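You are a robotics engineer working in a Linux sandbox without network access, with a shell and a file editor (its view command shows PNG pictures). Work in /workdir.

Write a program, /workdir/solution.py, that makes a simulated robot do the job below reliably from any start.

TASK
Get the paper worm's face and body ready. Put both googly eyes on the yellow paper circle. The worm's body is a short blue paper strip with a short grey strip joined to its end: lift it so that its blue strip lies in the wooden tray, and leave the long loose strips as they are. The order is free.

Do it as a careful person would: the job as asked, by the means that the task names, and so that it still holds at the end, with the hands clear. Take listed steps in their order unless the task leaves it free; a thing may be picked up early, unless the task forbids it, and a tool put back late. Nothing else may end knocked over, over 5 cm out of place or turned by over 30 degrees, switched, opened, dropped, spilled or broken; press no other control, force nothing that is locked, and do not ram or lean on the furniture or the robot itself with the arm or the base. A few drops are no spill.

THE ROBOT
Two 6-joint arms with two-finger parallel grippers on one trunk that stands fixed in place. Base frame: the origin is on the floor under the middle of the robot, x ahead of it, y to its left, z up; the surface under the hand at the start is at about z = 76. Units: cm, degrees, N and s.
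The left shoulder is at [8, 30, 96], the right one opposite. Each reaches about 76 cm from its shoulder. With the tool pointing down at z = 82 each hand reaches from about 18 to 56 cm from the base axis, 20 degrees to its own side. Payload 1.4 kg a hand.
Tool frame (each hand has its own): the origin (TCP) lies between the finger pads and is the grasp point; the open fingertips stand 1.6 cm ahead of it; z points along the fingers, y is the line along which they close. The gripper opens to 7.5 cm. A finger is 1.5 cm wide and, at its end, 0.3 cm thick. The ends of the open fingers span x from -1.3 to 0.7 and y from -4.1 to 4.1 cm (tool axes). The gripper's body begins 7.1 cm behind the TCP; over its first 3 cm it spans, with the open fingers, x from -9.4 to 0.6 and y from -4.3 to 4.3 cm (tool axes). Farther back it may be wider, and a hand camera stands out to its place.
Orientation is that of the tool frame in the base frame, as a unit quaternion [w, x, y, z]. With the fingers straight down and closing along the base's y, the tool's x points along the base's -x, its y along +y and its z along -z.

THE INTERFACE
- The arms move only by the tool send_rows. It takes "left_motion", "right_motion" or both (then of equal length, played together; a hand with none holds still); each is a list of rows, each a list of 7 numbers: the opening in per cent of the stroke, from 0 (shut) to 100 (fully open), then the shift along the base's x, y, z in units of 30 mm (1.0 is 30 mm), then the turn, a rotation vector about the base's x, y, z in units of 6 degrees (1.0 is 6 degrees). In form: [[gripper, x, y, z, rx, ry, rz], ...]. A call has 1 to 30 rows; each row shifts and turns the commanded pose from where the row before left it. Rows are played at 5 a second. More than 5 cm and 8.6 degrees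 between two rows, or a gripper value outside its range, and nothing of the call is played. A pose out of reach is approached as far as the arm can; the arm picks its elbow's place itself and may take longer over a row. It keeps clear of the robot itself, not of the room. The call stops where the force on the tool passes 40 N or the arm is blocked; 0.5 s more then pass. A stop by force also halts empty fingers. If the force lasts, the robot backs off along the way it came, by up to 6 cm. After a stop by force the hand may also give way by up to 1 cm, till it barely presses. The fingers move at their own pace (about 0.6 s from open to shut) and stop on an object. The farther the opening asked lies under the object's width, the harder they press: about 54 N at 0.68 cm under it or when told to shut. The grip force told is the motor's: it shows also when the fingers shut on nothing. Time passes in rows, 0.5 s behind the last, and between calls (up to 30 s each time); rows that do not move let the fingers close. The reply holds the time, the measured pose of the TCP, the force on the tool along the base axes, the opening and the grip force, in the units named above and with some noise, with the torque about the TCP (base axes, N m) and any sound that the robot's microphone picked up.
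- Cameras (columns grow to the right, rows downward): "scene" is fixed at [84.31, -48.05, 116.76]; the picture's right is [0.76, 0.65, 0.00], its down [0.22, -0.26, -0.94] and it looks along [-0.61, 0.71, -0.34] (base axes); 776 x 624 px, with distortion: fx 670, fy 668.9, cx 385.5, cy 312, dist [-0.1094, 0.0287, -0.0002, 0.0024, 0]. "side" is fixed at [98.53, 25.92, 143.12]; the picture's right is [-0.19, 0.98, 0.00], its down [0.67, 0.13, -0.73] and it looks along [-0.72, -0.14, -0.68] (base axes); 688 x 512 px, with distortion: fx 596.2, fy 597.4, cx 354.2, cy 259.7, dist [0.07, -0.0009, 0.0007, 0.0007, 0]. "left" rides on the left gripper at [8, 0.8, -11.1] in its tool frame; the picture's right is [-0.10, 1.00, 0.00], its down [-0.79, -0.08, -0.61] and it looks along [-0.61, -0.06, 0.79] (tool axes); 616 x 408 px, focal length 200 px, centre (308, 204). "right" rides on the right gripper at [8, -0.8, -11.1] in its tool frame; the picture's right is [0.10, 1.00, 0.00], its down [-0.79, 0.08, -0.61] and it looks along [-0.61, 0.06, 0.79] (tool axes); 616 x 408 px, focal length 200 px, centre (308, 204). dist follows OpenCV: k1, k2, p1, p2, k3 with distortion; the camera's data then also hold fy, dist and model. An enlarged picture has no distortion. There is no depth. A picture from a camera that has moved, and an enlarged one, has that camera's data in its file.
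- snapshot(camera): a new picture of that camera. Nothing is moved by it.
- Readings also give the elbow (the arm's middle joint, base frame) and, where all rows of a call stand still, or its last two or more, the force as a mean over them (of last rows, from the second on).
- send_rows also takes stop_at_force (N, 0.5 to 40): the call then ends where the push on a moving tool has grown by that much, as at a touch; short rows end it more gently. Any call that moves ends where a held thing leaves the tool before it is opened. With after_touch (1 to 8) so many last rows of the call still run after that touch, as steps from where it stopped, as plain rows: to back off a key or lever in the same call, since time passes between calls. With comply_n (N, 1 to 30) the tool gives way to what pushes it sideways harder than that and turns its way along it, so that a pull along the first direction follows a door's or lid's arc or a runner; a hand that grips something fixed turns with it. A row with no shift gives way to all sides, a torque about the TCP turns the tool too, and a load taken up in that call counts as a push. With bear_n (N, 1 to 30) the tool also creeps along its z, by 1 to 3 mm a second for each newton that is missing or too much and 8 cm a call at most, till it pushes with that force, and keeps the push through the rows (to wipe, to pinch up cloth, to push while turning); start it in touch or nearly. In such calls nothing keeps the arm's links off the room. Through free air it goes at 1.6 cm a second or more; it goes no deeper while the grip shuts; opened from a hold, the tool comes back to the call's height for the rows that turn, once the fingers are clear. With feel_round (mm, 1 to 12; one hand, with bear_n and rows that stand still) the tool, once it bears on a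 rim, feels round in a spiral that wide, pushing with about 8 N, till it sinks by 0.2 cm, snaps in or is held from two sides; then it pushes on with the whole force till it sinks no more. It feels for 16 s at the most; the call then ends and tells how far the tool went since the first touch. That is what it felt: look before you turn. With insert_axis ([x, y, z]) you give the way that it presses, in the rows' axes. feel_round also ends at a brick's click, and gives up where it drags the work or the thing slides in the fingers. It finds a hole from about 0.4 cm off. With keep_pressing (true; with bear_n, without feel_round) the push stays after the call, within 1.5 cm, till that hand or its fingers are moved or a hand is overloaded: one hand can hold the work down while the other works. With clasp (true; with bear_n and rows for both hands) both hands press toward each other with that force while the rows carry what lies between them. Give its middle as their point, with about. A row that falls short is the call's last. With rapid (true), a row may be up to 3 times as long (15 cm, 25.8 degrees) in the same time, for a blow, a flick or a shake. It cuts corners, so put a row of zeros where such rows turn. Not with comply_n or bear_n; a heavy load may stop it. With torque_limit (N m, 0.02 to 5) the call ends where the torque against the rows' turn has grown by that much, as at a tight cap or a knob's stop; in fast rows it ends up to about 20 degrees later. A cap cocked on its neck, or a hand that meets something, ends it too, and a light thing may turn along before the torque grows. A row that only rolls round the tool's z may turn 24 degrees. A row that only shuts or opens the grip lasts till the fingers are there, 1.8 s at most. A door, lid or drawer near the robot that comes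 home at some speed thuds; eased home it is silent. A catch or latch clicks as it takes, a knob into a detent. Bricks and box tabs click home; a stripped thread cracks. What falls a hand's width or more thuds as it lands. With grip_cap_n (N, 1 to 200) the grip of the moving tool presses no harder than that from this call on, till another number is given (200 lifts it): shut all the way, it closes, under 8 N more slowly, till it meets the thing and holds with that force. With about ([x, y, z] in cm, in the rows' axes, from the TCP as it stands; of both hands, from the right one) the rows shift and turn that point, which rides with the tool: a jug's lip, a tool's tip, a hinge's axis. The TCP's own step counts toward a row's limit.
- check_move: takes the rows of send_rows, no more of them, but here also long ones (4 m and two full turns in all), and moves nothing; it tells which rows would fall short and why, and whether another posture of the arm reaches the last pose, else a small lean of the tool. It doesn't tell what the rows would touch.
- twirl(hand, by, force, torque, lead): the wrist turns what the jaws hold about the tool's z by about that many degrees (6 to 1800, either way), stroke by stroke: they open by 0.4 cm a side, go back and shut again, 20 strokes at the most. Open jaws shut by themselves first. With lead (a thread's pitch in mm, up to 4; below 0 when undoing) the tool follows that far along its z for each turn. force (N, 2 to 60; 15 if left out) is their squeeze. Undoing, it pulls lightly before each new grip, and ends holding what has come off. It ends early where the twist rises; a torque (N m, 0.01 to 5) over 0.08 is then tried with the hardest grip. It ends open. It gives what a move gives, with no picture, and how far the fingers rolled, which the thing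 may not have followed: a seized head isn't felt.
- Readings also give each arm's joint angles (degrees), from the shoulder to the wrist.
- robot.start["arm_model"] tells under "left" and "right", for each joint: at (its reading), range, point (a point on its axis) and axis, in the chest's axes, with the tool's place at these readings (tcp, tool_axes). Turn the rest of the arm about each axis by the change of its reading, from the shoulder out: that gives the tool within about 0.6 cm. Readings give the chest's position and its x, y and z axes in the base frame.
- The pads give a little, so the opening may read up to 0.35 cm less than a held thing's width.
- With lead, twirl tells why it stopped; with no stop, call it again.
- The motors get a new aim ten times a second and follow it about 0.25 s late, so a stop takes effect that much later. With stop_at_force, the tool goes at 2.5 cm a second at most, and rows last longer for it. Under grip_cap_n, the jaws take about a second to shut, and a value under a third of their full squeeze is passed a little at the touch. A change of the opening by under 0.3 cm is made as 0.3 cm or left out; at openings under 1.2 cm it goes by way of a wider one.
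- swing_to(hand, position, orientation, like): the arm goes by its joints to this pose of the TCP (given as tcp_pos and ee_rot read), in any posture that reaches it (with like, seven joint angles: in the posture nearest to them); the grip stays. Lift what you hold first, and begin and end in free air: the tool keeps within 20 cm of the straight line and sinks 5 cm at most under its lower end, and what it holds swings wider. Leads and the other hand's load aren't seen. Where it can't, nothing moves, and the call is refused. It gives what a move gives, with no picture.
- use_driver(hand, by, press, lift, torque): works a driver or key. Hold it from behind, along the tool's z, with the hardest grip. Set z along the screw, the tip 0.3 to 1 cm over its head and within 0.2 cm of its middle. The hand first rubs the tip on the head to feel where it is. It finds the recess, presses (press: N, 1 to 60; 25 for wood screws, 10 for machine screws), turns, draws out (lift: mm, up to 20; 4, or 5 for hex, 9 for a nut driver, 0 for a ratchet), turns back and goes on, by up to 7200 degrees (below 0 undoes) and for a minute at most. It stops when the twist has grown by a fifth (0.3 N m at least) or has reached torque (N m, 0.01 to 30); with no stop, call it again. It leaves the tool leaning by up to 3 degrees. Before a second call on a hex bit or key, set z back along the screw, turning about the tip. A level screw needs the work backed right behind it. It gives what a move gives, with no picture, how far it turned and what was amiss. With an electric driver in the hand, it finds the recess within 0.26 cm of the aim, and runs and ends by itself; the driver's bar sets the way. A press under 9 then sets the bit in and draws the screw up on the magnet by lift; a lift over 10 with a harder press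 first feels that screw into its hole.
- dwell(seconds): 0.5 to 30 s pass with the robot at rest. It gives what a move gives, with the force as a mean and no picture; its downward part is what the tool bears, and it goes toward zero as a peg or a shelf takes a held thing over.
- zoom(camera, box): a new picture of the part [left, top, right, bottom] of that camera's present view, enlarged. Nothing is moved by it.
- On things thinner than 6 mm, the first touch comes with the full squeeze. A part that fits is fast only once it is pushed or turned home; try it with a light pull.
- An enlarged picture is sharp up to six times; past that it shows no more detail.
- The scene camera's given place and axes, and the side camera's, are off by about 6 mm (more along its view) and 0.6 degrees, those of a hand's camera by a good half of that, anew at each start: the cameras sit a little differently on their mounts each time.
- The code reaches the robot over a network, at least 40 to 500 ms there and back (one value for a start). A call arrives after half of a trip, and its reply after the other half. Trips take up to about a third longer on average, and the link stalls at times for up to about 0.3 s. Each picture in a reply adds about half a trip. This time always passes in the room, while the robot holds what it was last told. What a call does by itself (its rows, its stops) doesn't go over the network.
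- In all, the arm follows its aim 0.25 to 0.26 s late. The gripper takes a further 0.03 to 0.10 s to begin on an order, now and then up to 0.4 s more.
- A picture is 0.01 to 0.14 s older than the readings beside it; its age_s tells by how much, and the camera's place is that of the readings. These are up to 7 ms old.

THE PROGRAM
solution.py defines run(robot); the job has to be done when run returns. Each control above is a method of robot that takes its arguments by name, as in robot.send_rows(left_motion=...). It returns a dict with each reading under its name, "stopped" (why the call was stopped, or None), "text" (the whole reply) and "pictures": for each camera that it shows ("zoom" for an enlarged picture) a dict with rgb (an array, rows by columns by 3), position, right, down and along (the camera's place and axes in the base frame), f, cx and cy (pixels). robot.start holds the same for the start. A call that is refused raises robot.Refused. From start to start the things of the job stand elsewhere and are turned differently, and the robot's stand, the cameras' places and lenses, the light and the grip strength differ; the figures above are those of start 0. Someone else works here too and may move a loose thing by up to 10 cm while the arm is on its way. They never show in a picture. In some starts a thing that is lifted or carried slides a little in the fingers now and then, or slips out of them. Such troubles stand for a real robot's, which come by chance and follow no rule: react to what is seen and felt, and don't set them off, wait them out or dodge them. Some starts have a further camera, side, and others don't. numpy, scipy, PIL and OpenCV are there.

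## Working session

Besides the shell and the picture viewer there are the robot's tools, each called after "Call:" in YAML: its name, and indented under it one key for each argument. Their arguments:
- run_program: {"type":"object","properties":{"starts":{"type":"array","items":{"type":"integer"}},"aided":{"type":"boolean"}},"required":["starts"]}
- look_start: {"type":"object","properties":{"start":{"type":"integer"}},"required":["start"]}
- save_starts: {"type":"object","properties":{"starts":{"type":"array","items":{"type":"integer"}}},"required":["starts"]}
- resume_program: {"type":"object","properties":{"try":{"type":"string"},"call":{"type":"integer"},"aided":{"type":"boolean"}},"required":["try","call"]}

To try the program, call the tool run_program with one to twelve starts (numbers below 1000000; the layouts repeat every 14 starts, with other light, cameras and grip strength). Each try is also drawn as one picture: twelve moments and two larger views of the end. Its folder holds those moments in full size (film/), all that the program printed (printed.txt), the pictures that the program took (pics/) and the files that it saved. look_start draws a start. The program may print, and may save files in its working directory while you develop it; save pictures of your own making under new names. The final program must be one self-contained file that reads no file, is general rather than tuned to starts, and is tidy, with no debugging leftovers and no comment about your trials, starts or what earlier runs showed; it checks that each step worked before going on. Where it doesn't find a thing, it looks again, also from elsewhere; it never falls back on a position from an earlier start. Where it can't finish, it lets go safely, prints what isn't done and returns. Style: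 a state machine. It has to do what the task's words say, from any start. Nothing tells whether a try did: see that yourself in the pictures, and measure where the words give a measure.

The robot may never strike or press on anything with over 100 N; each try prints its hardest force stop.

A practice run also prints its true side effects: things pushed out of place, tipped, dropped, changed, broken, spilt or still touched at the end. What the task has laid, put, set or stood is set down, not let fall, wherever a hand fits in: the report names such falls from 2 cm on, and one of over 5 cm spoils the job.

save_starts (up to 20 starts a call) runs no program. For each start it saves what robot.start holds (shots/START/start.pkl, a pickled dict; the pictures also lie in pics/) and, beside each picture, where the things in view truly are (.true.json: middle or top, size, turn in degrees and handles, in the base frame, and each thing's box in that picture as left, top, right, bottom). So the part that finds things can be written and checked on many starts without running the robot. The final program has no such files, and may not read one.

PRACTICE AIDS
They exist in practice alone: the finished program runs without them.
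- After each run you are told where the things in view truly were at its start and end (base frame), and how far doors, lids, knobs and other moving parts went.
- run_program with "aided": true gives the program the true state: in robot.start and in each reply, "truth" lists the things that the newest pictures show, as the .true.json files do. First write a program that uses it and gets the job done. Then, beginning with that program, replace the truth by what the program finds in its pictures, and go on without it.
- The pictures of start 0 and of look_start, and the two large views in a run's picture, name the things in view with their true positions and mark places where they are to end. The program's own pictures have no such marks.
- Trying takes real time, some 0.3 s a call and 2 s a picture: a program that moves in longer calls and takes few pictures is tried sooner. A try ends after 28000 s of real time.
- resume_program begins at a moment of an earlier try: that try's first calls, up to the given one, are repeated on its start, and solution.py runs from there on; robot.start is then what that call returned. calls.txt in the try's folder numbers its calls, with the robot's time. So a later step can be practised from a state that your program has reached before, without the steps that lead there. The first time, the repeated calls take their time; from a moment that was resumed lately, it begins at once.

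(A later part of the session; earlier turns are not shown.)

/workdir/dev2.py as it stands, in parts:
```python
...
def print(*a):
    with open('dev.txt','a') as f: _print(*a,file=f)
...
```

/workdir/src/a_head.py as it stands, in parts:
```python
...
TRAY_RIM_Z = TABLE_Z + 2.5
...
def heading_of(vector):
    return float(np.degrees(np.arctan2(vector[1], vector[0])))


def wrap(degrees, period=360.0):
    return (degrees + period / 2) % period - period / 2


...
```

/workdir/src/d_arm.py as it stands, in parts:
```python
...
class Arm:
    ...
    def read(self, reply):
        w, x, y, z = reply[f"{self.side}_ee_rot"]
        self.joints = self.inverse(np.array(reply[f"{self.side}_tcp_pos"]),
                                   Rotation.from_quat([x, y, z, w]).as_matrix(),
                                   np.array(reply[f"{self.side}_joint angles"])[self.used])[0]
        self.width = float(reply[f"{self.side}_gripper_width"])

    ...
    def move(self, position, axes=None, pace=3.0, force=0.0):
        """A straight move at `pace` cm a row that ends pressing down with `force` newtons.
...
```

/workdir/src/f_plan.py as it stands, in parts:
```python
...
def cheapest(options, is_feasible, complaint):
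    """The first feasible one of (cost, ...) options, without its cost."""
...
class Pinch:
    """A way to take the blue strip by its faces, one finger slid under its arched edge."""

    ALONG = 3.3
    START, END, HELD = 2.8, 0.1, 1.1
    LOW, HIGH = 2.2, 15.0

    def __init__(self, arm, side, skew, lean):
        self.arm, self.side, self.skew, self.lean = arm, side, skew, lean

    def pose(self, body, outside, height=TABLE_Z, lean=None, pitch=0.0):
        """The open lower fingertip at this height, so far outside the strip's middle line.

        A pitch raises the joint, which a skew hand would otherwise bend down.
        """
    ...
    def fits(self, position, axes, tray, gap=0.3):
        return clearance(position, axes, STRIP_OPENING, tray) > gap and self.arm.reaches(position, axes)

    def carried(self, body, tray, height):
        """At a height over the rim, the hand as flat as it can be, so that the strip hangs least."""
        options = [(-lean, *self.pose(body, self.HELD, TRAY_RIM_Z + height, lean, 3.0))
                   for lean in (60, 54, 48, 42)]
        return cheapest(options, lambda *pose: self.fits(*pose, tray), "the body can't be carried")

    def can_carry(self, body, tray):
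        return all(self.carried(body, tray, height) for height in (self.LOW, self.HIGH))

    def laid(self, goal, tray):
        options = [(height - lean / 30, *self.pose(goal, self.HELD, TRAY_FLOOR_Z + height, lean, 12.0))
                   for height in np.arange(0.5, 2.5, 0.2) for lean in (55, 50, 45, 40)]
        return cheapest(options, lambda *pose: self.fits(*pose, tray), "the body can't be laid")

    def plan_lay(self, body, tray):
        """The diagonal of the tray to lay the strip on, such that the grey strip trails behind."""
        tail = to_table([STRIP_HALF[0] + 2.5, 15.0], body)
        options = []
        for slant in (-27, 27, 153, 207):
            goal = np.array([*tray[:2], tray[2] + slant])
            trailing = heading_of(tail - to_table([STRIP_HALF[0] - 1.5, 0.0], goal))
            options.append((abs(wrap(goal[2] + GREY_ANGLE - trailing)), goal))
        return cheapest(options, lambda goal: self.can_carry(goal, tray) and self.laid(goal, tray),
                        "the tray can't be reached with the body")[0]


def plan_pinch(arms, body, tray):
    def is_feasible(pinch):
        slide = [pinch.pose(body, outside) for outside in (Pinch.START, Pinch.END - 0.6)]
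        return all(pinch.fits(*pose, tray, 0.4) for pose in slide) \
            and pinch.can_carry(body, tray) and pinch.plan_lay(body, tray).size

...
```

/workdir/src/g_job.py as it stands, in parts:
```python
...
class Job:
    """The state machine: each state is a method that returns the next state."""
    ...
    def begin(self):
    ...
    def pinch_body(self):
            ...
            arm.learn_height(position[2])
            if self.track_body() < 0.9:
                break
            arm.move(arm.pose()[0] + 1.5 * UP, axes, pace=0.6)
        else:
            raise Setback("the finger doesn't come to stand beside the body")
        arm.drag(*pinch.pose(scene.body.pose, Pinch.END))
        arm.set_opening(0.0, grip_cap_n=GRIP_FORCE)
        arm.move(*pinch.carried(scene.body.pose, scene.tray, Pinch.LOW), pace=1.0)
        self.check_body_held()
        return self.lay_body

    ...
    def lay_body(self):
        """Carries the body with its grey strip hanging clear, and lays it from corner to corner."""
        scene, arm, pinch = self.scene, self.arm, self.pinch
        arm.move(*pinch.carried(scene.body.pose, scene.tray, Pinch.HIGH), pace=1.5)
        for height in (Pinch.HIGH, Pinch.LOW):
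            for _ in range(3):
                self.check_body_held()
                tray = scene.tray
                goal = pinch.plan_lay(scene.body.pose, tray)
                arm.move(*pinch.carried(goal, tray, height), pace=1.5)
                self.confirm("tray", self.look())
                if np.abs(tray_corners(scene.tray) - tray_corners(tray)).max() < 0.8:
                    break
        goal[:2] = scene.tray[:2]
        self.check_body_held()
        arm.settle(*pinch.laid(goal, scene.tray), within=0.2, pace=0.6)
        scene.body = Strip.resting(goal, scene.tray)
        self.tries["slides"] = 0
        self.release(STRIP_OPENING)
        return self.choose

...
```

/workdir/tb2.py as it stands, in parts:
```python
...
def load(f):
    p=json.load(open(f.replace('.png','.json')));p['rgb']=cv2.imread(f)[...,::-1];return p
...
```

```bash
cd /workdir && python - <<'EOF'
p='src/f_plan.py'
s=open(p).read()
old=s[s.index("    def carried(self, body, tray, height):"):s.index("    def laid(self, goal, tray):")]
new='''    def carried(self, body, tray):
        """Just above the rim, with the hand as flat as it can be, so that the strip hangs least."""
        options = [(-lean, *self.pose(body, self.HELD, TRAY_RIM_Z + 2.2, lean, 3.0))
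                   for lean in (60, 54, 48, 42)]
        return cheapest(options, lambda *pose: self.fits(*pose, tray), "the body can't be carried")

    def raised(self, body, tray):
        """So high that the grey strip hangs clear, and turned as nearly right as the wrist allows."""
        options = [(abs(turn) / 20 - lean / 8 - height,
                    *self.pose(body + [0, 0, turn], self.HELD, TRAY_RIM_Z + height, lean, 3.0))
                   for turn, lean, height in itertools.product(
                       range(-60, 61, 12), (60, 54, 48), (15.0, 9.0, 2.2))]
        return cheapest(options, lambda *pose: self.fits(*pose, tray), "the body can't be raised")

'''
s=s.replace(old,new)
s=s.replace("    LOW, HIGH = 2.2, 15.0\n","")
s=s.replace("self.can_carry(goal, tray)","self.carried(goal, tray)").replace("pinch.can_carry(body, tray)","pinch.carried(body, tray)")
open(p,'w').write(s)
p='src/g_job.py'
s=open(p).read()
s=s.replace("pinch.carried(scene.body.pose, scene.tray, Pinch.LOW)","pinch.carried(scene.body.pose, scene.tray)")
s=s.replace("pinch.carried(scene.body.pose, scene.tray, Pinch.HIGH)","pinch.raised(scene.body.pose, scene.tray)")
s=s.replace("for height in (Pinch.HIGH, Pinch.LOW):","for over in (pinch.raised, pinch.carried):")
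s=s.replace("arm.move(*pinch.carried(goal, tray, height), pace=1.5)","arm.move(*over(goal, tray), pace=1.5)")
open(p,'w').write(s)
EOF
cat > tp2.py <<'EOF'
import sys,pickle,time,glob
exec(''.join(open(f).read() for f in sorted(glob.glob('src/[a-g]_*.py'))))
np.set_printoptions(precision=0,suppress=True,linewidth=200)
class R: pass
for s in range(14):
    r=R();r.start=pickle.load(open(f'shots/{s}/start.pkl','rb'));J=Job(r);S=J.scene;J.use=lambda a:0;J.begin()
    p=S.body.pose
    pinch=plan_pinch(J.arms,p,S.tray);a=pinch.arm;goal=pinch.plan_lay(p,S.tray)
    o=[s,pinch.skew,round(wrap(goal[2]))]
    t=time.time()
    for P,A in (pinch.raised(p,S.tray),pinch.raised(goal,S.tray),pinch.carried(goal,S.tray)):
        o+=['|',P,'head',round(wrap(heading_of(A[:,2])+90-pinch.skew)),'lean',round(np.degrees(np.arccos(-A[2,2])))]
    print(*o,'%.1fs'%(time.time()-t))
EOF
python tp2.py
```

```text
0 24 -66 | [66. 14. 95.] head 9 lean 61 | [37. 27. 95.] head -16 lean 61 | [36. 24. 83.] head -63 lean 43 0.1s
1 24 -30 | [60. 14. 95.] head 10 lean 61 | [40. 19. 95.] head -29 lean 61 | [40. 19. 83.] head -29 lean 61 0.0s
2 24 -61 | [61. 18. 95.] head 10 lean 61 | [32. 22. 95.] head -24 lean 61 | [32. 20. 83.] head -59 lean 55 0.1s
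3 24 -60 | [61. 18. 95.] head 10 lean 61 | [34. 22. 95.] head -22 lean 61 | [33. 19. 83.] head -57 lean 49 0.1s
4 40 -12 | [71. 18. 95.] head 9 lean 62 | [50. 20. 95.] head -11 lean 62 | [50. 20. 83.] head -11 lean 62 0.0s
5 24 -37 | [61. 23. 95.] head 9 lean 61 | [40. 25. 95.] head -24 lean 61 | [40. 25. 83.] head -36 lean 61 0.0s
6 40 -25 | [71. 14. 95.] head 10 lean 62 | [51. 23. 95.] head -24 lean 62 | [51. 23. 83.] head -24 lean 62 0.0s
7 40 40 | [70.  7. 95.] head 9 lean 62 | [47. 17. 95.] head 41 lean 62 | [47. 17. 83.] head 41 lean 62 0.0s
8 24 -18 | [66. 24. 95.] head 22 lean 61 | [45. 39. 95.] head 8 lean 61 | [46. 37. 83.] head -15 lean 49 0.1s
9 24 -57 | [56. 28. 95.] head 9 lean 61 | [36. 30. 95.] head -7 lean 61 | [36. 27. 83.] head -55 lean 49 0.1s
10 24 68 | [61. 18. 95.] head 8 lean 61 | [38. 35. 95.] head 70 lean 61 | [38. 35. 83.] head 70 lean 55 0.0s
11 40 -52 | [72. 19. 95.] head 12 lean 62 | [50. 21. 95.] head -27 lean 62 | [50. 19. 83.] head -50 lean 44 0.1s
12 24 -56 | [60. 14. 95.] head 11 lean 61 | [35. 23. 95.] head -31 lean 61 | [35. 22. 83.] head -54 lean 55 0.0s
13 24 -70 | [60.  8. 95.] head 10 lean 61 | [37. 21. 95.] head -32 lean 61 | [36. 19. 83.] head -67 lean 49 0.1s
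```

```bash
cd /workdir && sed -i 's|abs(turn) / 20 - lean / 8 - height|abs(turn) / 14 - lean / 8 - height|' src/f_plan.py && cat src/*.py dev2.py > solution.py
```

```text
(no output)
```

Call:
run_program:
  starts: [1008,1010,1011,1013,1015,1016,1017,1018,1019,1020,1021]
  aided: true

```text
start 1008: the program ran to its end; ended at 129 s after 82 calls; force stops 0; side effects: none; picture: runs/021_start1008/film.png
truly, at the start (base frame, cm): googly eye middle [34.0, 2.0, 76.2], turned -90.0 degrees; paper circle middle [43.0, -2.0, 76.0], its own corners [[41.1, -0.1, 76.0], [41.1, -3.9, 76.0], [44.9, -3.9, 76.0], [44.9, -0.1, 76.0]], 100% lying open; googly eye middle [34.0, -6.0, 76.2], turned -90.0 degrees; folded paper strip middle [64.4, 11.8, 76.4], its own corners [[53.7, 9.1, 76.0], [68.9, 11.1, 76.2], [72.1, 14.5, 76.3], [53.6, 11.8, 76.1]], 94% lying open; wooden tray top [34.0, 26.2, 76.5], turned 88.0 degrees; wooden tray middle [34.0, 26.2, 77.2], turned 88.0 degrees; glue cap middle [64.0, -22.0, 83.4], turned -90.0 degrees; glue stick middle [64.0, -22.0, 80.3], turned -90.0 degrees; glue stick knob middle [64.0, -22.0, 76.6], turned to -0.0 degrees (shut 0.0, open 360.0); pen cap middle [54.6, 45.5, 76.6], turned -171.0 degrees; paper strip middle [68.7, -4.5, 76.1], its own corners [[78.0, 7.3, 76.1], [57.8, -14.6, 76.1], [59.6, -16.4, 76.1], [79.8, 5.5, 76.1]], 100% lying open; paper strip middle [68.8, 25.9, 76.1], its own corners [[83.7, 24.7, 76.2], [54.4, 29.6, 76.2], [53.9, 26.9, 76.1], [83.2, 22.1, 76.1]], 100% lying open; paper strip middle [69.1, 26.8, 76.1], its own corners [[84.0, 27.9, 76.3], [54.3, 28.1, 76.1], [54.3, 25.5, 76.1], [84.0, 25.7, 76.2]], 100% lying open; paper strip middle [69.1, 29.6, 76.0],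 its own corners [[84.0, 30.7, 76.1], [54.3, 30.9, 76.1], [54.3, 28.3, 76.1], [84.0, 28.1, 76.1]], 100% lying open; folded paper strip middle [71.0, 18.8, 76.5], its own corners [[70.7, 27.1, 76.3], [68.8, 10.9, 76.2], [71.8, 14.5, 76.3], [74.1, 29.4, 76.1]], 94% lying open; paper strip middle [69.1, 32.3, 76.1], its own corners [[84.0, 33.1, 76.1], [54.3, 33.5, 76.2], [54.3, 31.0, 76.2], [84.0, 30.9, 76.1]], 100% lying open
truly, at the end (base frame, cm): googly eye middle [41.7, -1.5, 76.2], turned -92.0 degrees; paper circle middle [42.2, -2.6, 76.0], its own corners [[40.6, -0.5, 76.0], [40.0, -4.2, 76.0], [43.8, -4.8, 76.0], [44.3, -1.0, 76.0]], 100% lying open; googly eye middle [43.0, -3.7, 76.2], turned -135.0 degrees; folded paper strip middle [34.1, 25.2, 77.2], its own corners [[28.2, 34.5, 76.5], [35.1, 20.6, 76.7], [39.0, 18.7, 78.1], [30.8, 35.5, 76.6]], 96% lying open; wooden tray top [34.0, 26.2, 76.5], turned 88.0 degrees; wooden tray middle [34.0, 26.2, 77.2], turned 88.0 degrees; folded paper strip middle [42.7, 21.1, 77.9], its own corners [[50.2, 23.9, 77.0], [34.9, 20.7, 76.6], [39.0, 19.0, 78.0], [53.3, 21.3, 76.1]], 91% lying open
truly, parts that move: glue stick knob turns from 0 (shut) to 360 (open) degrees: -0 at the start, -0 to -0 on the way, -0 at the end; peg's sprung half turns from 0 (shut) to 14 (open) degrees: -0 at the start, -0 to -0 on the way, -0 at the end

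start 1010: the program ran to its end; ended at 139 s after 77 calls; force stops 0; side effects: none; picture: runs/021_start1010/film.png
truly, at the start (base frame, cm): googly eye middle [29.0, 7.0, 76.2], turned -90.0 degrees; paper circle middle [38.0, 3.0, 76.0], its own corners [[36.1, 4.9, 76.0], [36.1, 1.1, 76.0], [39.9, 1.1, 76.0], [39.9, 4.9, 76.0]], 100% lying open; googly eye middle [29.0, -1.0, 76.2], turned -90.0 degrees; folded paper strip middle [59.4, 16.8, 76.4], its own corners [[48.7, 14.1, 76.0], [63.9, 16.1, 76.2], [67.1, 19.5, 76.3], [48.6, 16.8, 76.1]], 94% lying open; wooden tray top [28.8, 21.6, 76.5], turned 92.0 degrees; wooden tray middle [28.8, 21.6, 77.2], turned 92.0 degrees; glue cap middle [59.0, -17.0, 83.4], turned -90.0 degrees; glue stick middle [59.0, -17.0, 80.3], turned -90.0 degrees; glue stick knob middle [59.0, -17.0, 76.6], turned to -0.0 degrees (shut 0.0, open 360.0); paper strip middle [63.8, 30.9, 76.1], its own corners [[78.7, 29.6, 76.2], [49.4, 34.6, 76.2], [49.0, 31.9, 76.1], [78.2, 27.1, 76.1]], 100% lying open; pen cap middle [49.7, 50.5, 76.6], turned -171.0 degrees; paper strip middle [64.1, 31.8, 76.1], its own corners [[79.0, 32.8, 76.3], [49.3, 33.1, 76.1], [49.3, 30.5, 76.1], [79.0, 30.6, 76.2]], 100% lying open; folded paper strip middle [66.0, 23.8, 76.5], its own corners [[65.7, 32.1, 76.3], [63.8, 15.9, 76.2], [66.8, 19.5, 76.3], [69.1, 34.4, 76.1]], 94% lying open; paper strip middle [64.2, 34.6, 76.0], its own corners [[79.1, 35.7, 76.1], [49.3, 35.9, 76.1], [49.3, 33.3, 76.1], [79.0, 33.1, 76.1]], 100% lying open; paper strip middle [63.7, 0.4, 76.1], its own corners [[73.0, 12.2, 76.1], [52.8, -9.6, 76.1], [54.6, -11.4, 76.1], [74.8, 10.5, 76.1]], 100% lying open; paper strip middle [64.2, 37.2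, 76.1], its own corners [[79.0, 38.1, 76.1], [49.3, 38.5, 76.2], [49.3, 36.0, 76.2], [79.1, 35.9, 76.1]], 100% lying open
truly, at the end (base frame, cm): googly eye middle [37.2, 3.7, 76.2], turned -89.0 degrees; paper circle middle [38.0, 3.1, 76.0], its own corners [[36.1, 5.0, 76.0], [36.0, 1.2, 76.0], [39.8, 1.1, 76.0], [39.9, 5.0, 76.0]], 100% lying open; googly eye middle [38.8, 2.3, 76.2], turned -81.0 degrees; folded paper strip middle [29.5, 20.3, 77.3], its own corners [[23.0, 29.2, 76.5], [30.8, 15.8, 77.0], [34.8, 14.1, 78.3], [25.5, 30.3, 76.6]], 97% lying open; wooden tray top [28.8, 21.6, 76.5], turned 92.0 degrees; wooden tray middle [28.8, 21.6, 77.2], turned 92.0 degrees; folded paper strip middle [38.4, 16.9, 77.9], its own corners [[45.7, 20.2, 76.9], [30.5, 15.9, 76.9], [34.8, 14.4, 78.2], [48.9, 17.8, 76.1]], 92% lying open; glue cap middle [59.0, -17.0, 83.4], turned -90.0 degrees
truly, parts that move: glue stick knob turns from 0 (shut) to 360 (open) degrees: -0 at the start, -0 to -0 on the way, -0 at the end; peg's sprung half turns from 0 (shut) to 14 (open) degrees: -0 at the start, -0 to -0 on the way, -0 at the end

start 1011: the program ran to its end; ended at 134 s after 88 calls; force stops 0; side effects: none; picture: runs/021_start1011/film.png
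truly, at the start (base frame, cm): googly eye middle [29.0, 7.0, 76.2], turned -90.0 degrees; paper circle middle [38.0, 3.0, 76.0], its own corners [[36.1, 4.9, 76.0], [36.1, 1.1, 76.0], [39.9, 1.1, 76.0], [39.9, 4.9, 76.0]], 100% lying open; googly eye middle [29.0, -1.0, 76.2], turned -90.0 degrees; folded paper strip middle [59.4, 16.8, 76.4], its own corners [[48.7, 14.1, 76.0], [63.9, 16.1, 76.2], [67.1, 19.5, 76.3], [48.6, 16.8, 76.1]], 94% lying open; wooden tray top [30.0, 21.3, 76.5], turned 93.0 degrees; wooden tray middle [30.0, 21.3, 77.2], turned 93.0 degrees; glue cap middle [59.0, -17.0, 83.4], turned -90.0 degrees; glue stick middle [59.0, -17.0, 80.3], turned -90.0 degrees; glue stick knob middle [59.0, -17.0, 76.6], turned to -0.0 degrees (shut 0.0, open 360.0); paper strip middle [63.8, 30.9, 76.1], its own corners [[78.7, 29.6, 76.2], [49.4, 34.6, 76.2], [49.0, 31.9, 76.1], [78.2, 27.1, 76.1]], 100% lying open; folded paper strip middle [66.0, 23.8, 76.5], its own corners [[65.7, 32.1, 76.3], [63.8, 15.9, 76.2], [66.8, 19.5, 76.3], [69.1, 34.4, 76.1]], 94% lying open; paper strip middle [64.1, 31.8, 76.1], its own corners [[79.0, 32.8, 76.3], [49.3, 33.1, 76.1], [49.3, 30.5, 76.1], [79.0, 30.6, 76.2]], 100% lying open; pen cap middle [49.7, 50.5, 76.6], turned -171.0 degrees; paper strip middle [64.2, 34.6, 76.0], its own corners [[79.1, 35.7, 76.1], [49.3, 35.9, 76.1], [49.3, 33.3, 76.1], [79.0, 33.1, 76.1]], 100% lying open; paper strip middle [63.7, 0.4, 76.1], its own corners [[73.0, 12.2, 76.1], [52.8, -9.6, 76.1], [54.6, -11.4, 76.1], [74.8, 10.5, 76.1]], 100% lying open; paper strip middle [64.2, 37.2, 76.1], its own corners [[79.0, 38.1, 76.1], [49.3, 38.5, 76.2], [49.3, 36.0, 76.2], [79.1, 35.9, 76.1]], 100% lying open
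truly, at the end (base frame, cm): googly eye middle [37.0, 3.3, 76.2], turned -90.0 degrees; paper circle middle [37.6, 2.7, 76.0], its own corners [[35.7, 4.6, 76.0], [35.7, 0.8, 76.0], [39.5, 0.8, 76.0], [39.5, 4.6, 76.0]], 100% lying open; googly eye middle [38.4, 1.7, 76.2], turned -80.0 degrees; folded paper strip middle [30.3, 20.5, 77.3], its own corners [[23.1, 28.8, 76.5], [31.9, 16.2, 76.9], [36.1, 14.8, 78.3], [25.4, 30.2, 76.6]], 97% lying open; wooden tray top [30.0, 21.3, 76.5], turned 93.0 degrees; wooden tray middle [30.0, 21.3, 77.2], turned 93.0 degrees; folded paper strip middle [39.4, 17.9, 77.9], its own corners [[46.4, 21.9, 76.9], [31.7, 16.2, 76.8], [36.1, 15.1, 78.1], [49.8, 19.9, 76.1]], 92% lying open; glue cap middle [59.0, -17.0, 83.4], turned -90.0 degrees
truly, parts that move: glue stick knob turns from 0 (shut) to 360 (open) degrees: -0 at the start, -0 to -0 on the way, -0 at the end; peg's sprung half turns from 0 (shut) to 14 (open) degrees: -0 at the start, -0 to -0 on the way, -0 at the end

start 1013: the program ran to its end; ended at 137 s after 77 calls; force stops 0; side effects: none; picture: runs/021_start1013/film.png
truly, at the start (base frame, cm): googly eye middle [29.0, 12.0, 76.2], turned -90.0 degrees; paper circle middle [38.0, 8.0, 76.0], its own corners [[36.1, 9.9, 76.0], [36.1, 6.1, 76.0], [39.9, 6.1, 76.0], [39.9, 9.9, 76.0]], 100% lying open; googly eye middle [29.0, 4.0, 76.2], turned -90.0 degrees; folded paper strip middle [59.4, 21.8, 76.4], its own corners [[48.7, 19.1, 76.0], [63.9, 21.1, 76.2], [67.1, 24.5, 76.3], [48.6, 21.8, 76.1]], 94% lying open; wooden tray top [36.1, 25.2, 76.5], turned 170.0 degrees; wooden tray middle [36.1, 25.2, 77.2], turned 170.0 degrees; paper strip middle [63.8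, 35.9, 76.1], its own corners [[78.7, 34.6, 76.2], [49.4, 39.6, 76.2], [49.0, 36.9, 76.1], [78.2, 32.1, 76.1]], 100% lying open; paper strip middle [64.1, 36.8, 76.1], its own corners [[79.0, 37.8, 76.3], [49.3, 38.1, 76.1], [49.3, 35.5, 76.1], [79.0, 35.6, 76.2]], 100% lying open; pen cap middle [49.7, 55.5, 76.6], turned -171.0 degrees; folded paper strip middle [66.0, 28.8, 76.5], its own corners [[65.7, 37.1, 76.3], [63.8, 20.9, 76.2], [66.8, 24.5, 76.3], [69.1, 39.4, 76.1]], 94% lying open; paper strip middle [64.2, 39.6, 76.0], its own corners [[79.1, 40.7, 76.1], [49.3, 40.9, 76.1], [49.3, 38.3, 76.1], [79.0, 38.1, 76.1]], 100% lying open; glue cap middle [59.0, -12.0, 83.4], turned -90.0 degrees; paper strip middle [64.2, 42.2, 76.1], its own corners [[79.0, 43.1, 76.1], [49.3, 43.5, 76.2], [49.3, 41.0, 76.2], [79.1, 40.9, 76.1]], 100% lying open; paper strip middle [63.6, 43.2, 76.1], its own corners [[78.0, 46.2, 76.1], [48.7, 42.5, 76.1], [49.2, 39.9, 76.3], [78.6, 43.6, 76.0]], 100% lying open; paper strip middle [63.6, 45.0, 76.1], its own corners [[77.5, 49.8, 76.1], [49.0, 42.7, 76.1], [49.7, 40.2, 76.0], [78.1, 47.2, 76.1]], 100% lying open; glue stick middle [59.0, -12.0, 80.3], turned -90.0 degrees
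truly, at the end (base frame, cm): googly eye middle [36.8, 8.4, 76.2], turned -81.0 degrees; paper circle middle [37.5, 7.8, 76.0], its own corners [[35.6, 9.7, 76.0], [35.6, 5.9, 76.0], [39.4, 5.9, 76.0], [39.4, 9.7, 76.0]], 100% lying open; googly eye middle [38.2, 7.3, 76.2], turned -80.0 degrees; folded paper strip middle [37.5, 24.6, 77.2], its own corners [[28.2, 30.5, 76.5], [40.4, 20.9, 76.7], [44.7, 20.8, 78.3], [30.1, 32.5, 76.6]], 97% lying open; wooden tray top [36.1, 25.2, 76.5], turned 170.0 degrees; wooden tray middle [36.1, 25.2, 77.2], turned 170.0 degrees; folded paper strip middle [47.1, 24.5, 77.8], its own corners [[52.8, 30.2, 76.9], [40.1, 20.9, 76.6], [44.5, 21.0, 78.2], [56.7, 29.0, 76.1]], 94% lying open
truly, parts that move: peg's sprung half turns from 0 (shut) to 14 (open) degrees: -0 at the start, -0 to -0 on the way, -0 at the end; glue stick knob turns from 0 (shut) to 360 (open) degrees: -0 at the start, -0 to -0 on the way, -0 at the end

start 1015: the program ran to its end; ended at 184 s after 91 calls; force stops 0; side effects: none; picture: runs/021_start1015/film.png
truly, at the start (base frame, cm): googly eye middle [39.0, -3.0, 76.2], turned -90.0 degrees; paper circle middle [48.0, -7.0, 76.0], its own corners [[46.1, -5.1, 76.0], [46.1, -8.9, 76.0], [49.9, -8.9, 76.0], [49.9, -5.1, 76.0]], 100% lying open; googly eye middle [39.0, -11.0, 76.2], turned -90.0 degrees; folded paper strip middle [69.4, 6.8, 76.4], its own corners [[58.7, 4.1, 76.0], [73.9, 6.1, 76.2], [77.1, 9.5, 76.3], [58.6, 6.8, 76.1]], 94% lying open; wooden tray top [46.0, 14.5, 76.5], turned 67.0 degrees; wooden tray middle [46.0, 14.5, 77.2], turned 67.0 degrees; glue cap middle [69.0, -27.0, 83.4], turned -90.0 degrees; glue stick middle [69.0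, -27.0, 80.3], turned -90.0 degrees; pen cap middle [59.6, 40.5, 76.6], turned -171.0 degrees; glue stick knob middle [69.0, -27.0, 76.6], turned to -0.0 degrees (shut 0.0, open 360.0)
truly, at the end (base frame, cm): googly eye middle [47.3, -8.2, 76.2], turned -33.0 degrees; paper circle middle [48.5, -7.5, 76.0], its own corners [[46.6, -5.5, 76.0], [46.6, -9.3, 76.0], [50.4, -9.4, 76.0], [50.4, -5.6, 76.0]], 100% lying open; googly eye middle [49.0, -7.0, 76.2], turned -89.0 degrees; folded paper strip middle [47.2, 15.5, 77.1], its own corners [[39.7, 7.3, 76.5], [51.4, 17.6, 76.6], [52.2, 21.8, 78.3], [38.1, 9.6, 76.6]], 95% lying open; wooden tray top [46.0, 14.5, 76.5], turned 67.0 degrees; folded paper strip middle [49.0, 24.9, 77.8], its own corners [[44.6, 31.6, 76.9], [51.3, 17.4, 76.5], [52.0, 21.8, 78.1], [46.5, 35.2, 76.1]], 92% lying open
truly, parts that move: glue stick knob turns from 0 (shut) to 360 (open) degrees: -0 at the start, -0 to -0 on the way, -0 at the end; peg's sprung half turns from 0 (shut) to 14 (open) degrees: -0 at the start, -0 to -0 on the way, -0 at the end

start 1016: the program ran to its end; ended at 173 s after 80 calls; force stops 0; side effects: none; picture: runs/021_start1016/film.png
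truly, at the start (base frame, cm): googly eye middle [34.0, 12.0, 76.2], turned -90.0 degrees; paper circle middle [43.0, 8.0, 76.0], its own corners [[41.1, 9.9, 76.0], [41.1, 6.1, 76.0], [44.9, 6.1, 76.0], [44.9, 9.9, 76.0]], 100% lying open; googly eye middle [34.0, 4.0, 76.2], turned -90.0 degrees; folded paper strip middle [64.4, 21.8, 76.4], its own corners [[53.7, 19.1, 76.0], [68.9, 21.1, 76.2], [72.1, 24.5, 76.3], [53.6, 21.8, 76.1]], 94% lying open; wooden tray top [42.2, 37.1, 76.5], turned 9.0 degrees; wooden tray middle [42.2, 37.1, 77.2], turned 9.0 degrees; pen cap middle [54.7, 55.5, 76.6], turned -171.0 degrees; glue cap middle [64.0, -12.0, 83.4], turned -90.0 degrees; glue stick middle [64.0, -12.0, 80.3], turned -90.0 degrees; paper strip middle [68.8, 35.9, 76.1], its own corners [[83.7, 34.6, 76.2], [54.4, 39.6, 76.2], [54.0, 36.9, 76.1], [83.2, 32.1, 76.1]], 100% lying open; paper strip middle [69.1, 36.8, 76.1], its own corners [[84.0, 37.8, 76.3], [54.3, 38.1, 76.1], [54.3, 35.5, 76.1], [84.0, 35.6, 76.2]], 100% lying open; glue stick knob middle [64.0, -12.0, 76.6], turned to -0.0 degrees (shut 0.0, open 360.0); folded paper strip middle [71.0, 28.8, 76.5], its own corners [[70.7, 37.1, 76.3], [68.8, 20.9, 76.2], [71.8, 24.5, 76.3], [74.1, 39.4, 76.1]], 94% lying open; paper strip middle [69.2, 39.6, 76.0], its own corners [[84.1, 40.7, 76.1], [54.3, 40.9, 76.1], [54.3, 38.3, 76.1], [84.0, 38.1, 76.1]], 100% lying open; paper strip middle [69.2, 42.2, 76.1], its own corners [[84.0, 43.1, 76.1], [54.3, 43.5, 76.2], [54.3, 41.0, 76.2], [84.1, 40.9, 76.1]], 100% lying open; paper strip middle [68.6, 43.2, 76.1], its own corners [[83.0, 46.2, 76.1], [53.7, 42.5, 76.1], [54.2, 39.9, 76.3], [83.6, 43.6, 76.0]], 100% lying open
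truly, at the end (base frame, cm): googly eye middle [41.6, 8.4, 76.2], turned -91.0 degrees; paper circle middle [42.6, 7.8, 76.0], its own corners [[40.7, 9.7, 76.0], [40.7, 5.9, 76.0], [44.5, 5.9, 76.0], [44.5, 9.7, 76.0]], 100% lying open; googly eye middle [43.4, 7.4, 76.2], turned -78.0 degrees; folded paper strip middle [43.1, 37.3, 77.1], its own corners [[32.3, 39.2, 76.5], [47.2, 34.9, 76.6], [51.2, 36.5, 78.1], [33.3, 41.7, 76.6]], 95% lying open; wooden tray top [42.2, 37.1, 76.5], turned 9.0 degrees; wooden tray middle [42.2, 37.1, 77.2], turned 9.0 degrees
truly, parts that move: glue stick knob turns from 0 (shut) to 360 (open) degrees: -0 at the start, -0 to -0 on the way, -0 at the end; peg's sprung half turns from 0 (shut) to 14 (open) degrees: -0 at the start, -0 to -0 on the way, -0 at the end

start 1017: the program ran to its end; ended at 127 s after 77 calls; force stops 0; side effects: none; picture: runs/021_start1017/film.png
truly, at the start (base frame, cm): googly eye middle [24.0, 17.0, 76.2], turned -90.0 degrees; paper circle middle [33.0, 13.0, 76.0], its own corners [[31.1, 14.9, 76.0], [31.1, 11.1, 76.0], [34.9, 11.1, 76.0], [34.9, 14.9, 76.0]], 100% lying open; googly eye middle [24.0, 9.0, 76.2], turned -90.0 degrees; folded paper strip middle [54.4, 26.8, 76.4], its own corners [[43.7, 24.1, 76.0], [58.9, 26.1, 76.2], [62.1, 29.5, 76.3], [43.6, 26.8, 76.1]], 94% lying open; wooden tray top [32.9, 28.4, 76.5], turned -84.0 degrees; wooden tray middle [32.9, 28.4, 77.2], turned -84.0 degrees; pen cap middle [44.7, 60.5, 76.6], turned -171.0 degrees; glue cap middle [54.0, -7.0, 83.4], turned -90.0 degrees; paper strip middle [58.8, 40.9, 76.1], its own corners [[73.7, 39.6, 76.2], [44.4, 44.6, 76.2], [44.0, 41.9, 76.1], [73.2, 37.1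, 76.1]], 100% lying open; paper strip middle [59.1, 41.8, 76.1], its own corners [[74.0, 42.8, 76.3], [44.3, 43.1, 76.1], [44.3, 40.5, 76.1], [74.0, 40.6, 76.2]], 100% lying open; paper strip middle [59.2, 47.2, 76.1], its own corners [[74.0, 48.1, 76.1], [44.3, 48.5, 76.2], [44.3, 46.0, 76.2], [74.1, 45.9, 76.1]], 100% lying open; paper strip middle [58.6, 48.2, 76.1], its own corners [[73.0, 51.2, 76.1], [43.7, 47.5, 76.1], [44.2, 44.9, 76.3], [73.6, 48.6, 76.0]], 100% lying open; paper strip middle [59.2, 44.6, 76.0], its own corners [[74.1, 45.7, 76.1], [44.3, 45.9, 76.1], [44.3, 43.3, 76.1], [74.0, 43.1, 76.1]], 100% lying open; felt pen middle [43.8, 65.9, 76.6], turned -171.0 degrees; paper strip middle [58.6, 50.0, 76.1], its own corners [[72.5, 54.8, 76.1], [44.0, 47.7, 76.1], [44.7, 45.2, 76.0], [73.1, 52.2, 76.1]], 100% lying open; glue stick middle [54.0, -7.0, 80.3], turned -90.0 degrees
truly, at the end (base frame, cm): googly eye middle [31.4, 13.1, 76.2], turned -42.0 degrees; paper circle middle [32.2, 12.3, 76.0], its own corners [[30.5, 14.3, 76.0], [30.2, 10.5, 76.0], [34.0, 10.3, 76.0], [34.3, 14.1, 76.0]], 100% lying open; googly eye middle [32.7, 12.0, 76.2], turned -39.0 degrees; folded paper strip middle [33.6, 26.8, 77.3], its own corners [[26.0, 34.8, 76.5], [35.3, 22.5, 77.0], [39.6, 21.3, 78.3], [28.3, 36.2, 76.6]], 97% lying open; wooden tray top [32.9, 28.4, 76.5], turned -84.0 degrees; wooden tray middle [32.9, 28.4, 77.2], turned -84.0 degrees; folded paper strip middle [42.7, 24.5, 77.9], its own corners [[49.6, 28.7, 76.9], [35.1, 22.5, 76.9], [39.5, 21.6, 78.2], [53.1, 26.8, 76.1]], 93% lying open; paper slip middle [46.5, -27.0, 76.0], its own corners [[42.4, -22.0, 76.0], [43.2, -32.5, 76.0], [50.6, -32.0, 76.0], [49.8, -21.5, 76.0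]], 100% lying open; wooden disc middle [48.0, -38.0, 76.3], turned -90.0 degrees
truly, parts that move: peg's sprung half turns from 0 (shut) to 14 (open) degrees: -0 at the start, -0 to -0 on the way, -0 at the end; glue stick knob turns from 0 (shut) to 360 (open) degrees: -0 at the start, -0 to -0 on the way, -0 at the end

start 1018: the program ran to its end; ended at 127 s after 79 calls; force stops 0; side effects: none; picture: runs/021_start1018/film.png
truly, at the start (base frame, cm): googly eye middle [29.0, 7.0, 76.2], turned -90.0 degrees; paper circle middle [38.0, 3.0, 76.0], its own corners [[36.1, 4.9, 76.0], [36.1, 1.1, 76.0], [39.9, 1.1, 76.0], [39.9, 4.9, 76.0]], 100% lying open; googly eye middle [29.0, -1.0, 76.2], turned -90.0 degrees; folded paper strip middle [59.4, 16.8, 76.4], its own corners [[48.7, 14.1, 76.0], [63.9, 16.1, 76.2], [67.1, 19.5, 76.3], [48.6, 16.8, 76.1]], 94% lying open; wooden tray top [38.4, 31.1, 76.5], turned -85.0 degrees; wooden tray middle [38.4, 31.1, 77.2], turned -85.0 degrees; glue cap middle [59.0, -17.0, 83.4], turned -90.0 degrees; glue stick middle [59.0, -17.0, 80.3], turned -90.0 degrees; pen cap middle [49.7, 50.5, 76.6], turned -171.0 degrees; glue stick knob middle [59.0, -17.0, 76.6], turned to -0.0 degrees (shut 0.0, open 360.0); felt pen middle [48.8, 55.9, 76.6], turned -171.0 degrees; paper strip middle [63.7, 0.4, 76.1], its own corners [[73.0, 12.2, 76.1], [52.8, -9.6, 76.1], [54.6, -11.4, 76.1], [74.8, 10.5, 76.1]], 100% lying open; paper strip middle [63.8, 30.9, 76.1], its own corners [[78.7, 29.6, 76.2], [49.4, 34.6, 76.2], [49.0, 31.9, 76.1], [78.2, 27.1, 76.1]], 100% lying open; paper strip middle [64.1, 31.8, 76.1], its own corners [[79.0, 32.8, 76.3], [49.3, 33.1, 76.1], [49.3, 30.5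, 76.1], [79.0, 30.6, 76.2]], 100% lying open; paper strip middle [64.2, 34.6, 76.0], its own corners [[79.1, 35.7, 76.1], [49.3, 35.9, 76.1], [49.3, 33.3, 76.1], [79.0, 33.1, 76.1]], 100% lying open; paper strip middle [64.2, 37.2, 76.1], its own corners [[79.0, 38.1, 76.1], [49.3, 38.5, 76.2], [49.3, 36.0, 76.2], [79.1, 35.9, 76.1]], 100% lying open
truly, at the end (base frame, cm): googly eye middle [37.3, 3.5, 76.2], turned -81.0 degrees; paper circle middle [37.9, 2.9, 76.0], its own corners [[36.0, 4.8, 76.0], [36.0, 1.0, 76.0], [39.8, 1.0, 76.0], [39.8, 4.8, 76.0]], 100% lying open; googly eye middle [39.0, 2.0, 76.2], turned -82.0 degrees; folded paper strip middle [38.8, 32.5, 77.2], its own corners [[36.4, 21.7, 76.5], [41.4, 36.5, 76.6], [40.0, 40.5, 78.3], [33.9, 22.8, 76.6]], 95% lying open; wooden tray top [38.4, 31.1, 76.5], turned -85.0 degrees; folded paper strip middle [35.7, 41.5, 77.8], its own corners [[28.4, 45.1, 76.9], [41.4, 36.2, 76.5], [39.8, 40.3, 78.2], [28.3, 49.2, 76.2]], 92% lying open; wooden tray middle [38.4, 31.1, 77.2], turned -85.0 degrees
truly, parts that move: glue stick knob turns from 0 (shut) to 360 (open) degrees: -0 at the start, -0 to -0 on the way, -0 at the end; peg's sprung half turns from 0 (shut) to 14 (open) degrees: -0 at the start, -0 to -0 on the way, -0 at the end

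start 1019: the program ran to its end; ended at 143 s after 81 calls; force stops 0; side effects: none; picture: runs/021_start1019/film.png
truly, at the start (base frame, cm): googly eye middle [39.0, 7.0, 76.2], turned -90.0 degrees; paper circle middle [48.0, 3.0, 76.0], its own corners [[46.1, 4.9, 76.0], [46.1, 1.1, 76.0], [49.9, 1.1, 76.0], [49.9, 4.9, 76.0]], 100% lying open; googly eye middle [39.0, -1.0, 76.2], turned -90.0 degrees; folded paper strip middle [69.4, 16.8, 76.4], its own corners [[58.7, 14.1, 76.0], [73.9, 16.1, 76.2], [77.1, 19.5, 76.3], [58.6, 16.8, 76.1]], 94% lying open; wooden tray top [47.0, 20.9, 76.5], turned 101.0 degrees; wooden tray middle [47.0, 20.9, 77.2], turned 101.0 degrees; pen cap middle [59.6, 50.5, 76.6], turned -171.0 degrees; paper strip middle [73.8, 30.9, 76.1], its own corners [[88.7, 29.7, 76.2], [59.4, 34.6, 76.2], [58.9, 31.9, 76.1], [88.2, 27.1, 76.1]], 100% lying open; paper strip middle [74.1, 31.8, 76.1], its own corners [[89.0, 32.9, 76.3], [59.3, 33.1, 76.1], [59.3, 30.5, 76.1], [89.0, 30.7, 76.2]], 100% lying open; folded paper strip middle [76.0, 23.8, 76.5], its own corners [[75.7, 32.1, 76.3], [73.8, 15.9, 76.2], [76.8, 19.5, 76.3], [79.1, 34.4, 76.1]], 94% lying open; paper strip middle [74.1, 34.6, 76.0], its own corners [[89.0, 35.7, 76.1], [59.3, 35.9, 76.1], [59.3, 33.3, 76.1], [89.0, 33.1, 76.1]], 100% lying open; paper strip middle [74.1, 37.3, 76.1], its own corners [[89.0, 38.1, 76.1], [59.3, 38.5, 76.2], [59.3, 36.0, 76.2], [89.0, 35.9, 76.1]], 100% lying open; paper strip middle [73.6, 38.2, 76.1], its own corners [[88.0, 41.2, 76.1], [58.7, 37.5, 76.1], [59.1, 34.9, 76.3], [88.6, 38.6, 76.0]], 100% lying open; glue cap middle [69.0, -17.0, 83.4], turned -90.0 degrees
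truly, at the end (base frame, cm): googly eye middle [48.7, 2.2, 76.2], turned -59.0 degrees; paper circle middle [47.7, 3.0, 76.0], its own corners [[45.8, 4.9, 76.0], [45.8, 1.1, 76.0], [49.6, 1.1, 76.0], [49.6, 4.9, 76.0]], 100% lying open; googly eye middle [46.8, 3.8, 76.2], turned -60.0 degrees; folded paper strip middle [46.9, 22.0, 77.1], its own corners [[46.1, 11.1, 76.5], [48.9, 26.3, 76.6], [46.9, 30.2, 78.2], [43.4, 11.8, 76.6]], 95% lying open; wooden tray top [47.0, 20.9, 76.5], turned 101.0 degrees; folded paper strip middle [42.5, 30.5, 77.8], its own corners [[34.8, 32.9, 76.8], [49.1, 26.1, 76.5], [46.8, 29.9, 78.1], [34.0, 36.9, 76.1]], 92% lying open
truly, parts that move: glue stick knob turns from 0 (shut) to 360 (open) degrees: -0 at the start, -0 to -0 on the way, -0 at the end

start 1020: the program ran to its end; ended at 135 s after 84 calls; force stops 0; side effects: none; picture: runs/021_start1020/film.png
truly, at the start (base frame, cm): googly eye middle [29.0, 2.0, 76.2], turned -90.0 degrees; paper circle middle [38.0, -2.0, 76.0], its own corners [[36.1, -0.1, 76.0], [36.1, -3.9, 76.0], [39.9, -3.9, 76.0], [39.9, -0.1, 76.0]], 100% lying open; googly eye middle [29.0, -6.0, 76.2], turned -90.0 degrees; folded paper strip middle [59.4, 11.8, 76.4], its own corners [[48.7, 9.1, 76.0], [63.9, 11.1, 76.2], [67.1, 14.5, 76.3], [48.6, 11.8, 76.1]], 94% lying open; wooden tray top [32.1, 23.3, 76.5], turned 96.0 degrees; wooden tray middle [32.1, 23.3, 77.2], turned 96.0 degrees; glue cap middle [59.0, -22.0, 83.4], turned -90.0 degrees; glue stick middle [59.0, -22.0, 80.3], turned -90.0 degrees; pen cap middle [49.7, 45.5, 76.6], turned -171.0 degrees; paper strip middle [63.8, 25.9, 76.1], its own corners [[78.7, 24.6, 76.2],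 [49.4, 29.6, 76.2], [48.9, 26.9, 76.1], [78.2, 22.1, 76.1]], 100% lying open; paper strip middle [64.1, 26.8, 76.1], its own corners [[79.0, 27.8, 76.3], [49.3, 28.1, 76.1], [49.3, 25.5, 76.1], [79.0, 25.6, 76.2]], 100% lying open; folded paper strip middle [66.0, 18.8, 76.5], its own corners [[65.7, 27.1, 76.3], [63.8, 10.9, 76.2], [66.8, 14.5, 76.3], [69.1, 29.4, 76.1]], 94% lying open; glue stick knob middle [59.0, -22.0, 76.6], turned to -0.0 degrees (shut 0.0, open 360.0); paper strip middle [64.2, 29.6, 76.0], its own corners [[79.1, 30.7, 76.1], [49.3, 30.9, 76.1], [49.3, 28.3, 76.1], [79.0, 28.1, 76.1]], 100% lying open; paper strip middle [63.7, -4.6, 76.1], its own corners [[73.0, 7.2, 76.1], [52.8, -14.6, 76.1], [54.6, -16.4, 76.1], [74.8, 5.5, 76.1]], 100% lying open; paper strip middle [64.2, 32.2, 76.1], its own corners [[79.0, 33.1, 76.1], [49.3, 33.5, 76.2], [49.3, 31.0, 76.2], [79.1, 30.9, 76.1]], 100% lying open
truly, at the end (base frame, cm): googly eye middle [36.8, -1.1, 76.2], turned -91.0 degrees; paper circle middle [37.6, -2.2, 76.0], its own corners [[35.7, -0.3, 76.0], [35.6, -4.1, 76.0], [39.4, -4.2, 76.0], [39.5, -0.4, 76.0]], 100% lying open; googly eye middle [38.0, -2.7, 76.2], turned -82.0 degrees; folded paper strip middle [32.7, 21.0, 77.4], its own corners [[25.0, 28.8, 76.5], [34.7, 16.9, 76.9], [39.0, 15.9, 78.2], [27.2, 30.3, 77.0]], 93% lying open; wooden tray top [32.1, 23.3, 76.5], turned 96.0 degrees; wooden tray middle [32.1, 23.3, 77.2], turned 96.0 degrees; folded paper strip middle [41.4, 19.7, 78.4], its own corners [[46.7, 25.3, 78.1], [34.4, 16.9, 76.8], [38.9, 16.1, 78.1], [50.2, 24.8, 76.0]], 85% lying open; glue cap middle [59.0, -22.0, 83.4], turned -90.0 degrees
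truly, parts that move: glue stick knob turns from 0 (shut) to 360 (open) degrees: -0 at the start, -0 to -0 on the way, -0 at the end; peg's sprung half turns from 0 (shut) to 14 (open) degrees: -0 at the start, -0 to -0 on the way, -0 at the end

start 1021: the program ran to its end; ended at 155 s after 91 calls; force stops 0; side effects: none; picture: runs/021_start1021/film.png
truly, at the start (base frame, cm): googly eye middle [29.0, -3.0, 76.2], turned -90.0 degrees; paper circle middle [38.0, -7.0, 76.0], its own corners [[36.1, -5.1, 76.0], [36.1, -8.9, 76.0], [39.9, -8.9, 76.0], [39.9, -5.1, 76.0]], 100% lying open; googly eye middle [29.0, -11.0, 76.2], turned -90.0 degrees; folded paper strip middle [59.4, 6.8, 76.4], its own corners [[48.7, 4.1, 76.0], [63.9, 6.1, 76.2], [67.1, 9.5, 76.3], [48.6, 6.8, 76.1]], 94% lying open; wooden tray top [34.1, 21.8, 76.5], turned 137.0 degrees; wooden tray middle [34.1, 21.8, 77.2], turned 137.0 degrees; pen cap middle [49.7, 40.5, 76.6], turned -171.0 degrees; paper strip middle [63.8, 20.9, 76.1], its own corners [[78.7, 19.6, 76.2], [49.4, 24.6, 76.2], [48.9, 21.9, 76.1], [78.2, 17.1, 76.1]], 100% lying open; paper strip middle [64.1, 21.8, 76.1], its own corners [[79.0, 22.8, 76.3], [49.3, 23.1, 76.1], [49.3, 20.5, 76.1], [79.0, 20.6, 76.2]], 100% lying open; folded paper strip middle [66.0, 13.8, 76.5], its own corners [[65.7, 22.1, 76.3], [63.8, 5.9, 76.2], [66.8, 9.5, 76.3], [69.1, 24.4, 76.1]], 94% lying open; glue cap middle [59.0, -27.0, 83.4], turned -90.0 degrees; paper strip middle [64.2, 24.6, 76.0], its own corners [[79.1, 25.7, 76.1], [49.3, 25.9, 76.1], [49.3, 23.3, 76.1], [79.0, 23.1, 76.1]], 100% lying open; paper strip middle [64.2, 27.2, 76.1], its own corners [[79.0, 28.1, 76.1], [49.3, 28.5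, 76.2], [49.3, 26.0, 76.2], [79.1, 25.9, 76.1]], 100% lying open; paper strip middle [63.6, 28.2, 76.1], its own corners [[78.0, 31.2, 76.1], [48.7, 27.5, 76.1], [49.2, 24.9, 76.3], [78.6, 28.6, 76.0]], 100% lying open; paper strip middle [63.6, 30.0, 76.1], its own corners [[77.4, 34.8, 76.1], [49.0, 27.7, 76.1], [49.7, 25.2, 76.0], [78.1, 32.2, 76.1]], 100% lying open; glue stick middle [59.0, -27.0, 80.3], turned -90.0 degrees
truly, at the end (base frame, cm): googly eye middle [37.2, -6.2, 76.2], turned -29.0 degrees; paper circle middle [37.6, -7.3, 76.0], its own corners [[35.7, -5.3, 76.0], [35.7, -9.1, 76.0], [39.5, -9.2, 76.0], [39.5, -5.4, 76.0]], 100% lying open; googly eye middle [38.3, -8.1, 76.2], turned -23.0 degrees; folded paper strip middle [32.6, 19.1, 78.0], its own corners [[26.9, 27.9, 76.5], [34.0, 14.8, 76.9], [38.5, 13.9, 77.3], [28.6, 28.8, 78.5]], 80% lying open; wooden tray top [34.1, 21.8, 76.5], turned 137.0 degrees; wooden tray middle [34.1, 21.8, 77.2], turned 137.0 degrees; folded paper strip middle [40.9, 17.5, 78.2], its own corners [[46.4, 23.2, 78.8], [33.8, 14.9, 76.8], [38.4, 14.2, 77.3], [49.4, 23.1, 76.0]], 80% lying open; glue cap middle [59.0, -27.0, 83.4], turned -90.0 degrees
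truly, parts that move: peg's sprung half turns from 0 (shut) to 14 (open) degrees: -0 at the start, -0 to -0 on the way, -0 at the end; glue stick knob turns from 0 (shut) to 360 (open) degrees: -0 at the start, -0 to -0 on the way, -0 at the end
```

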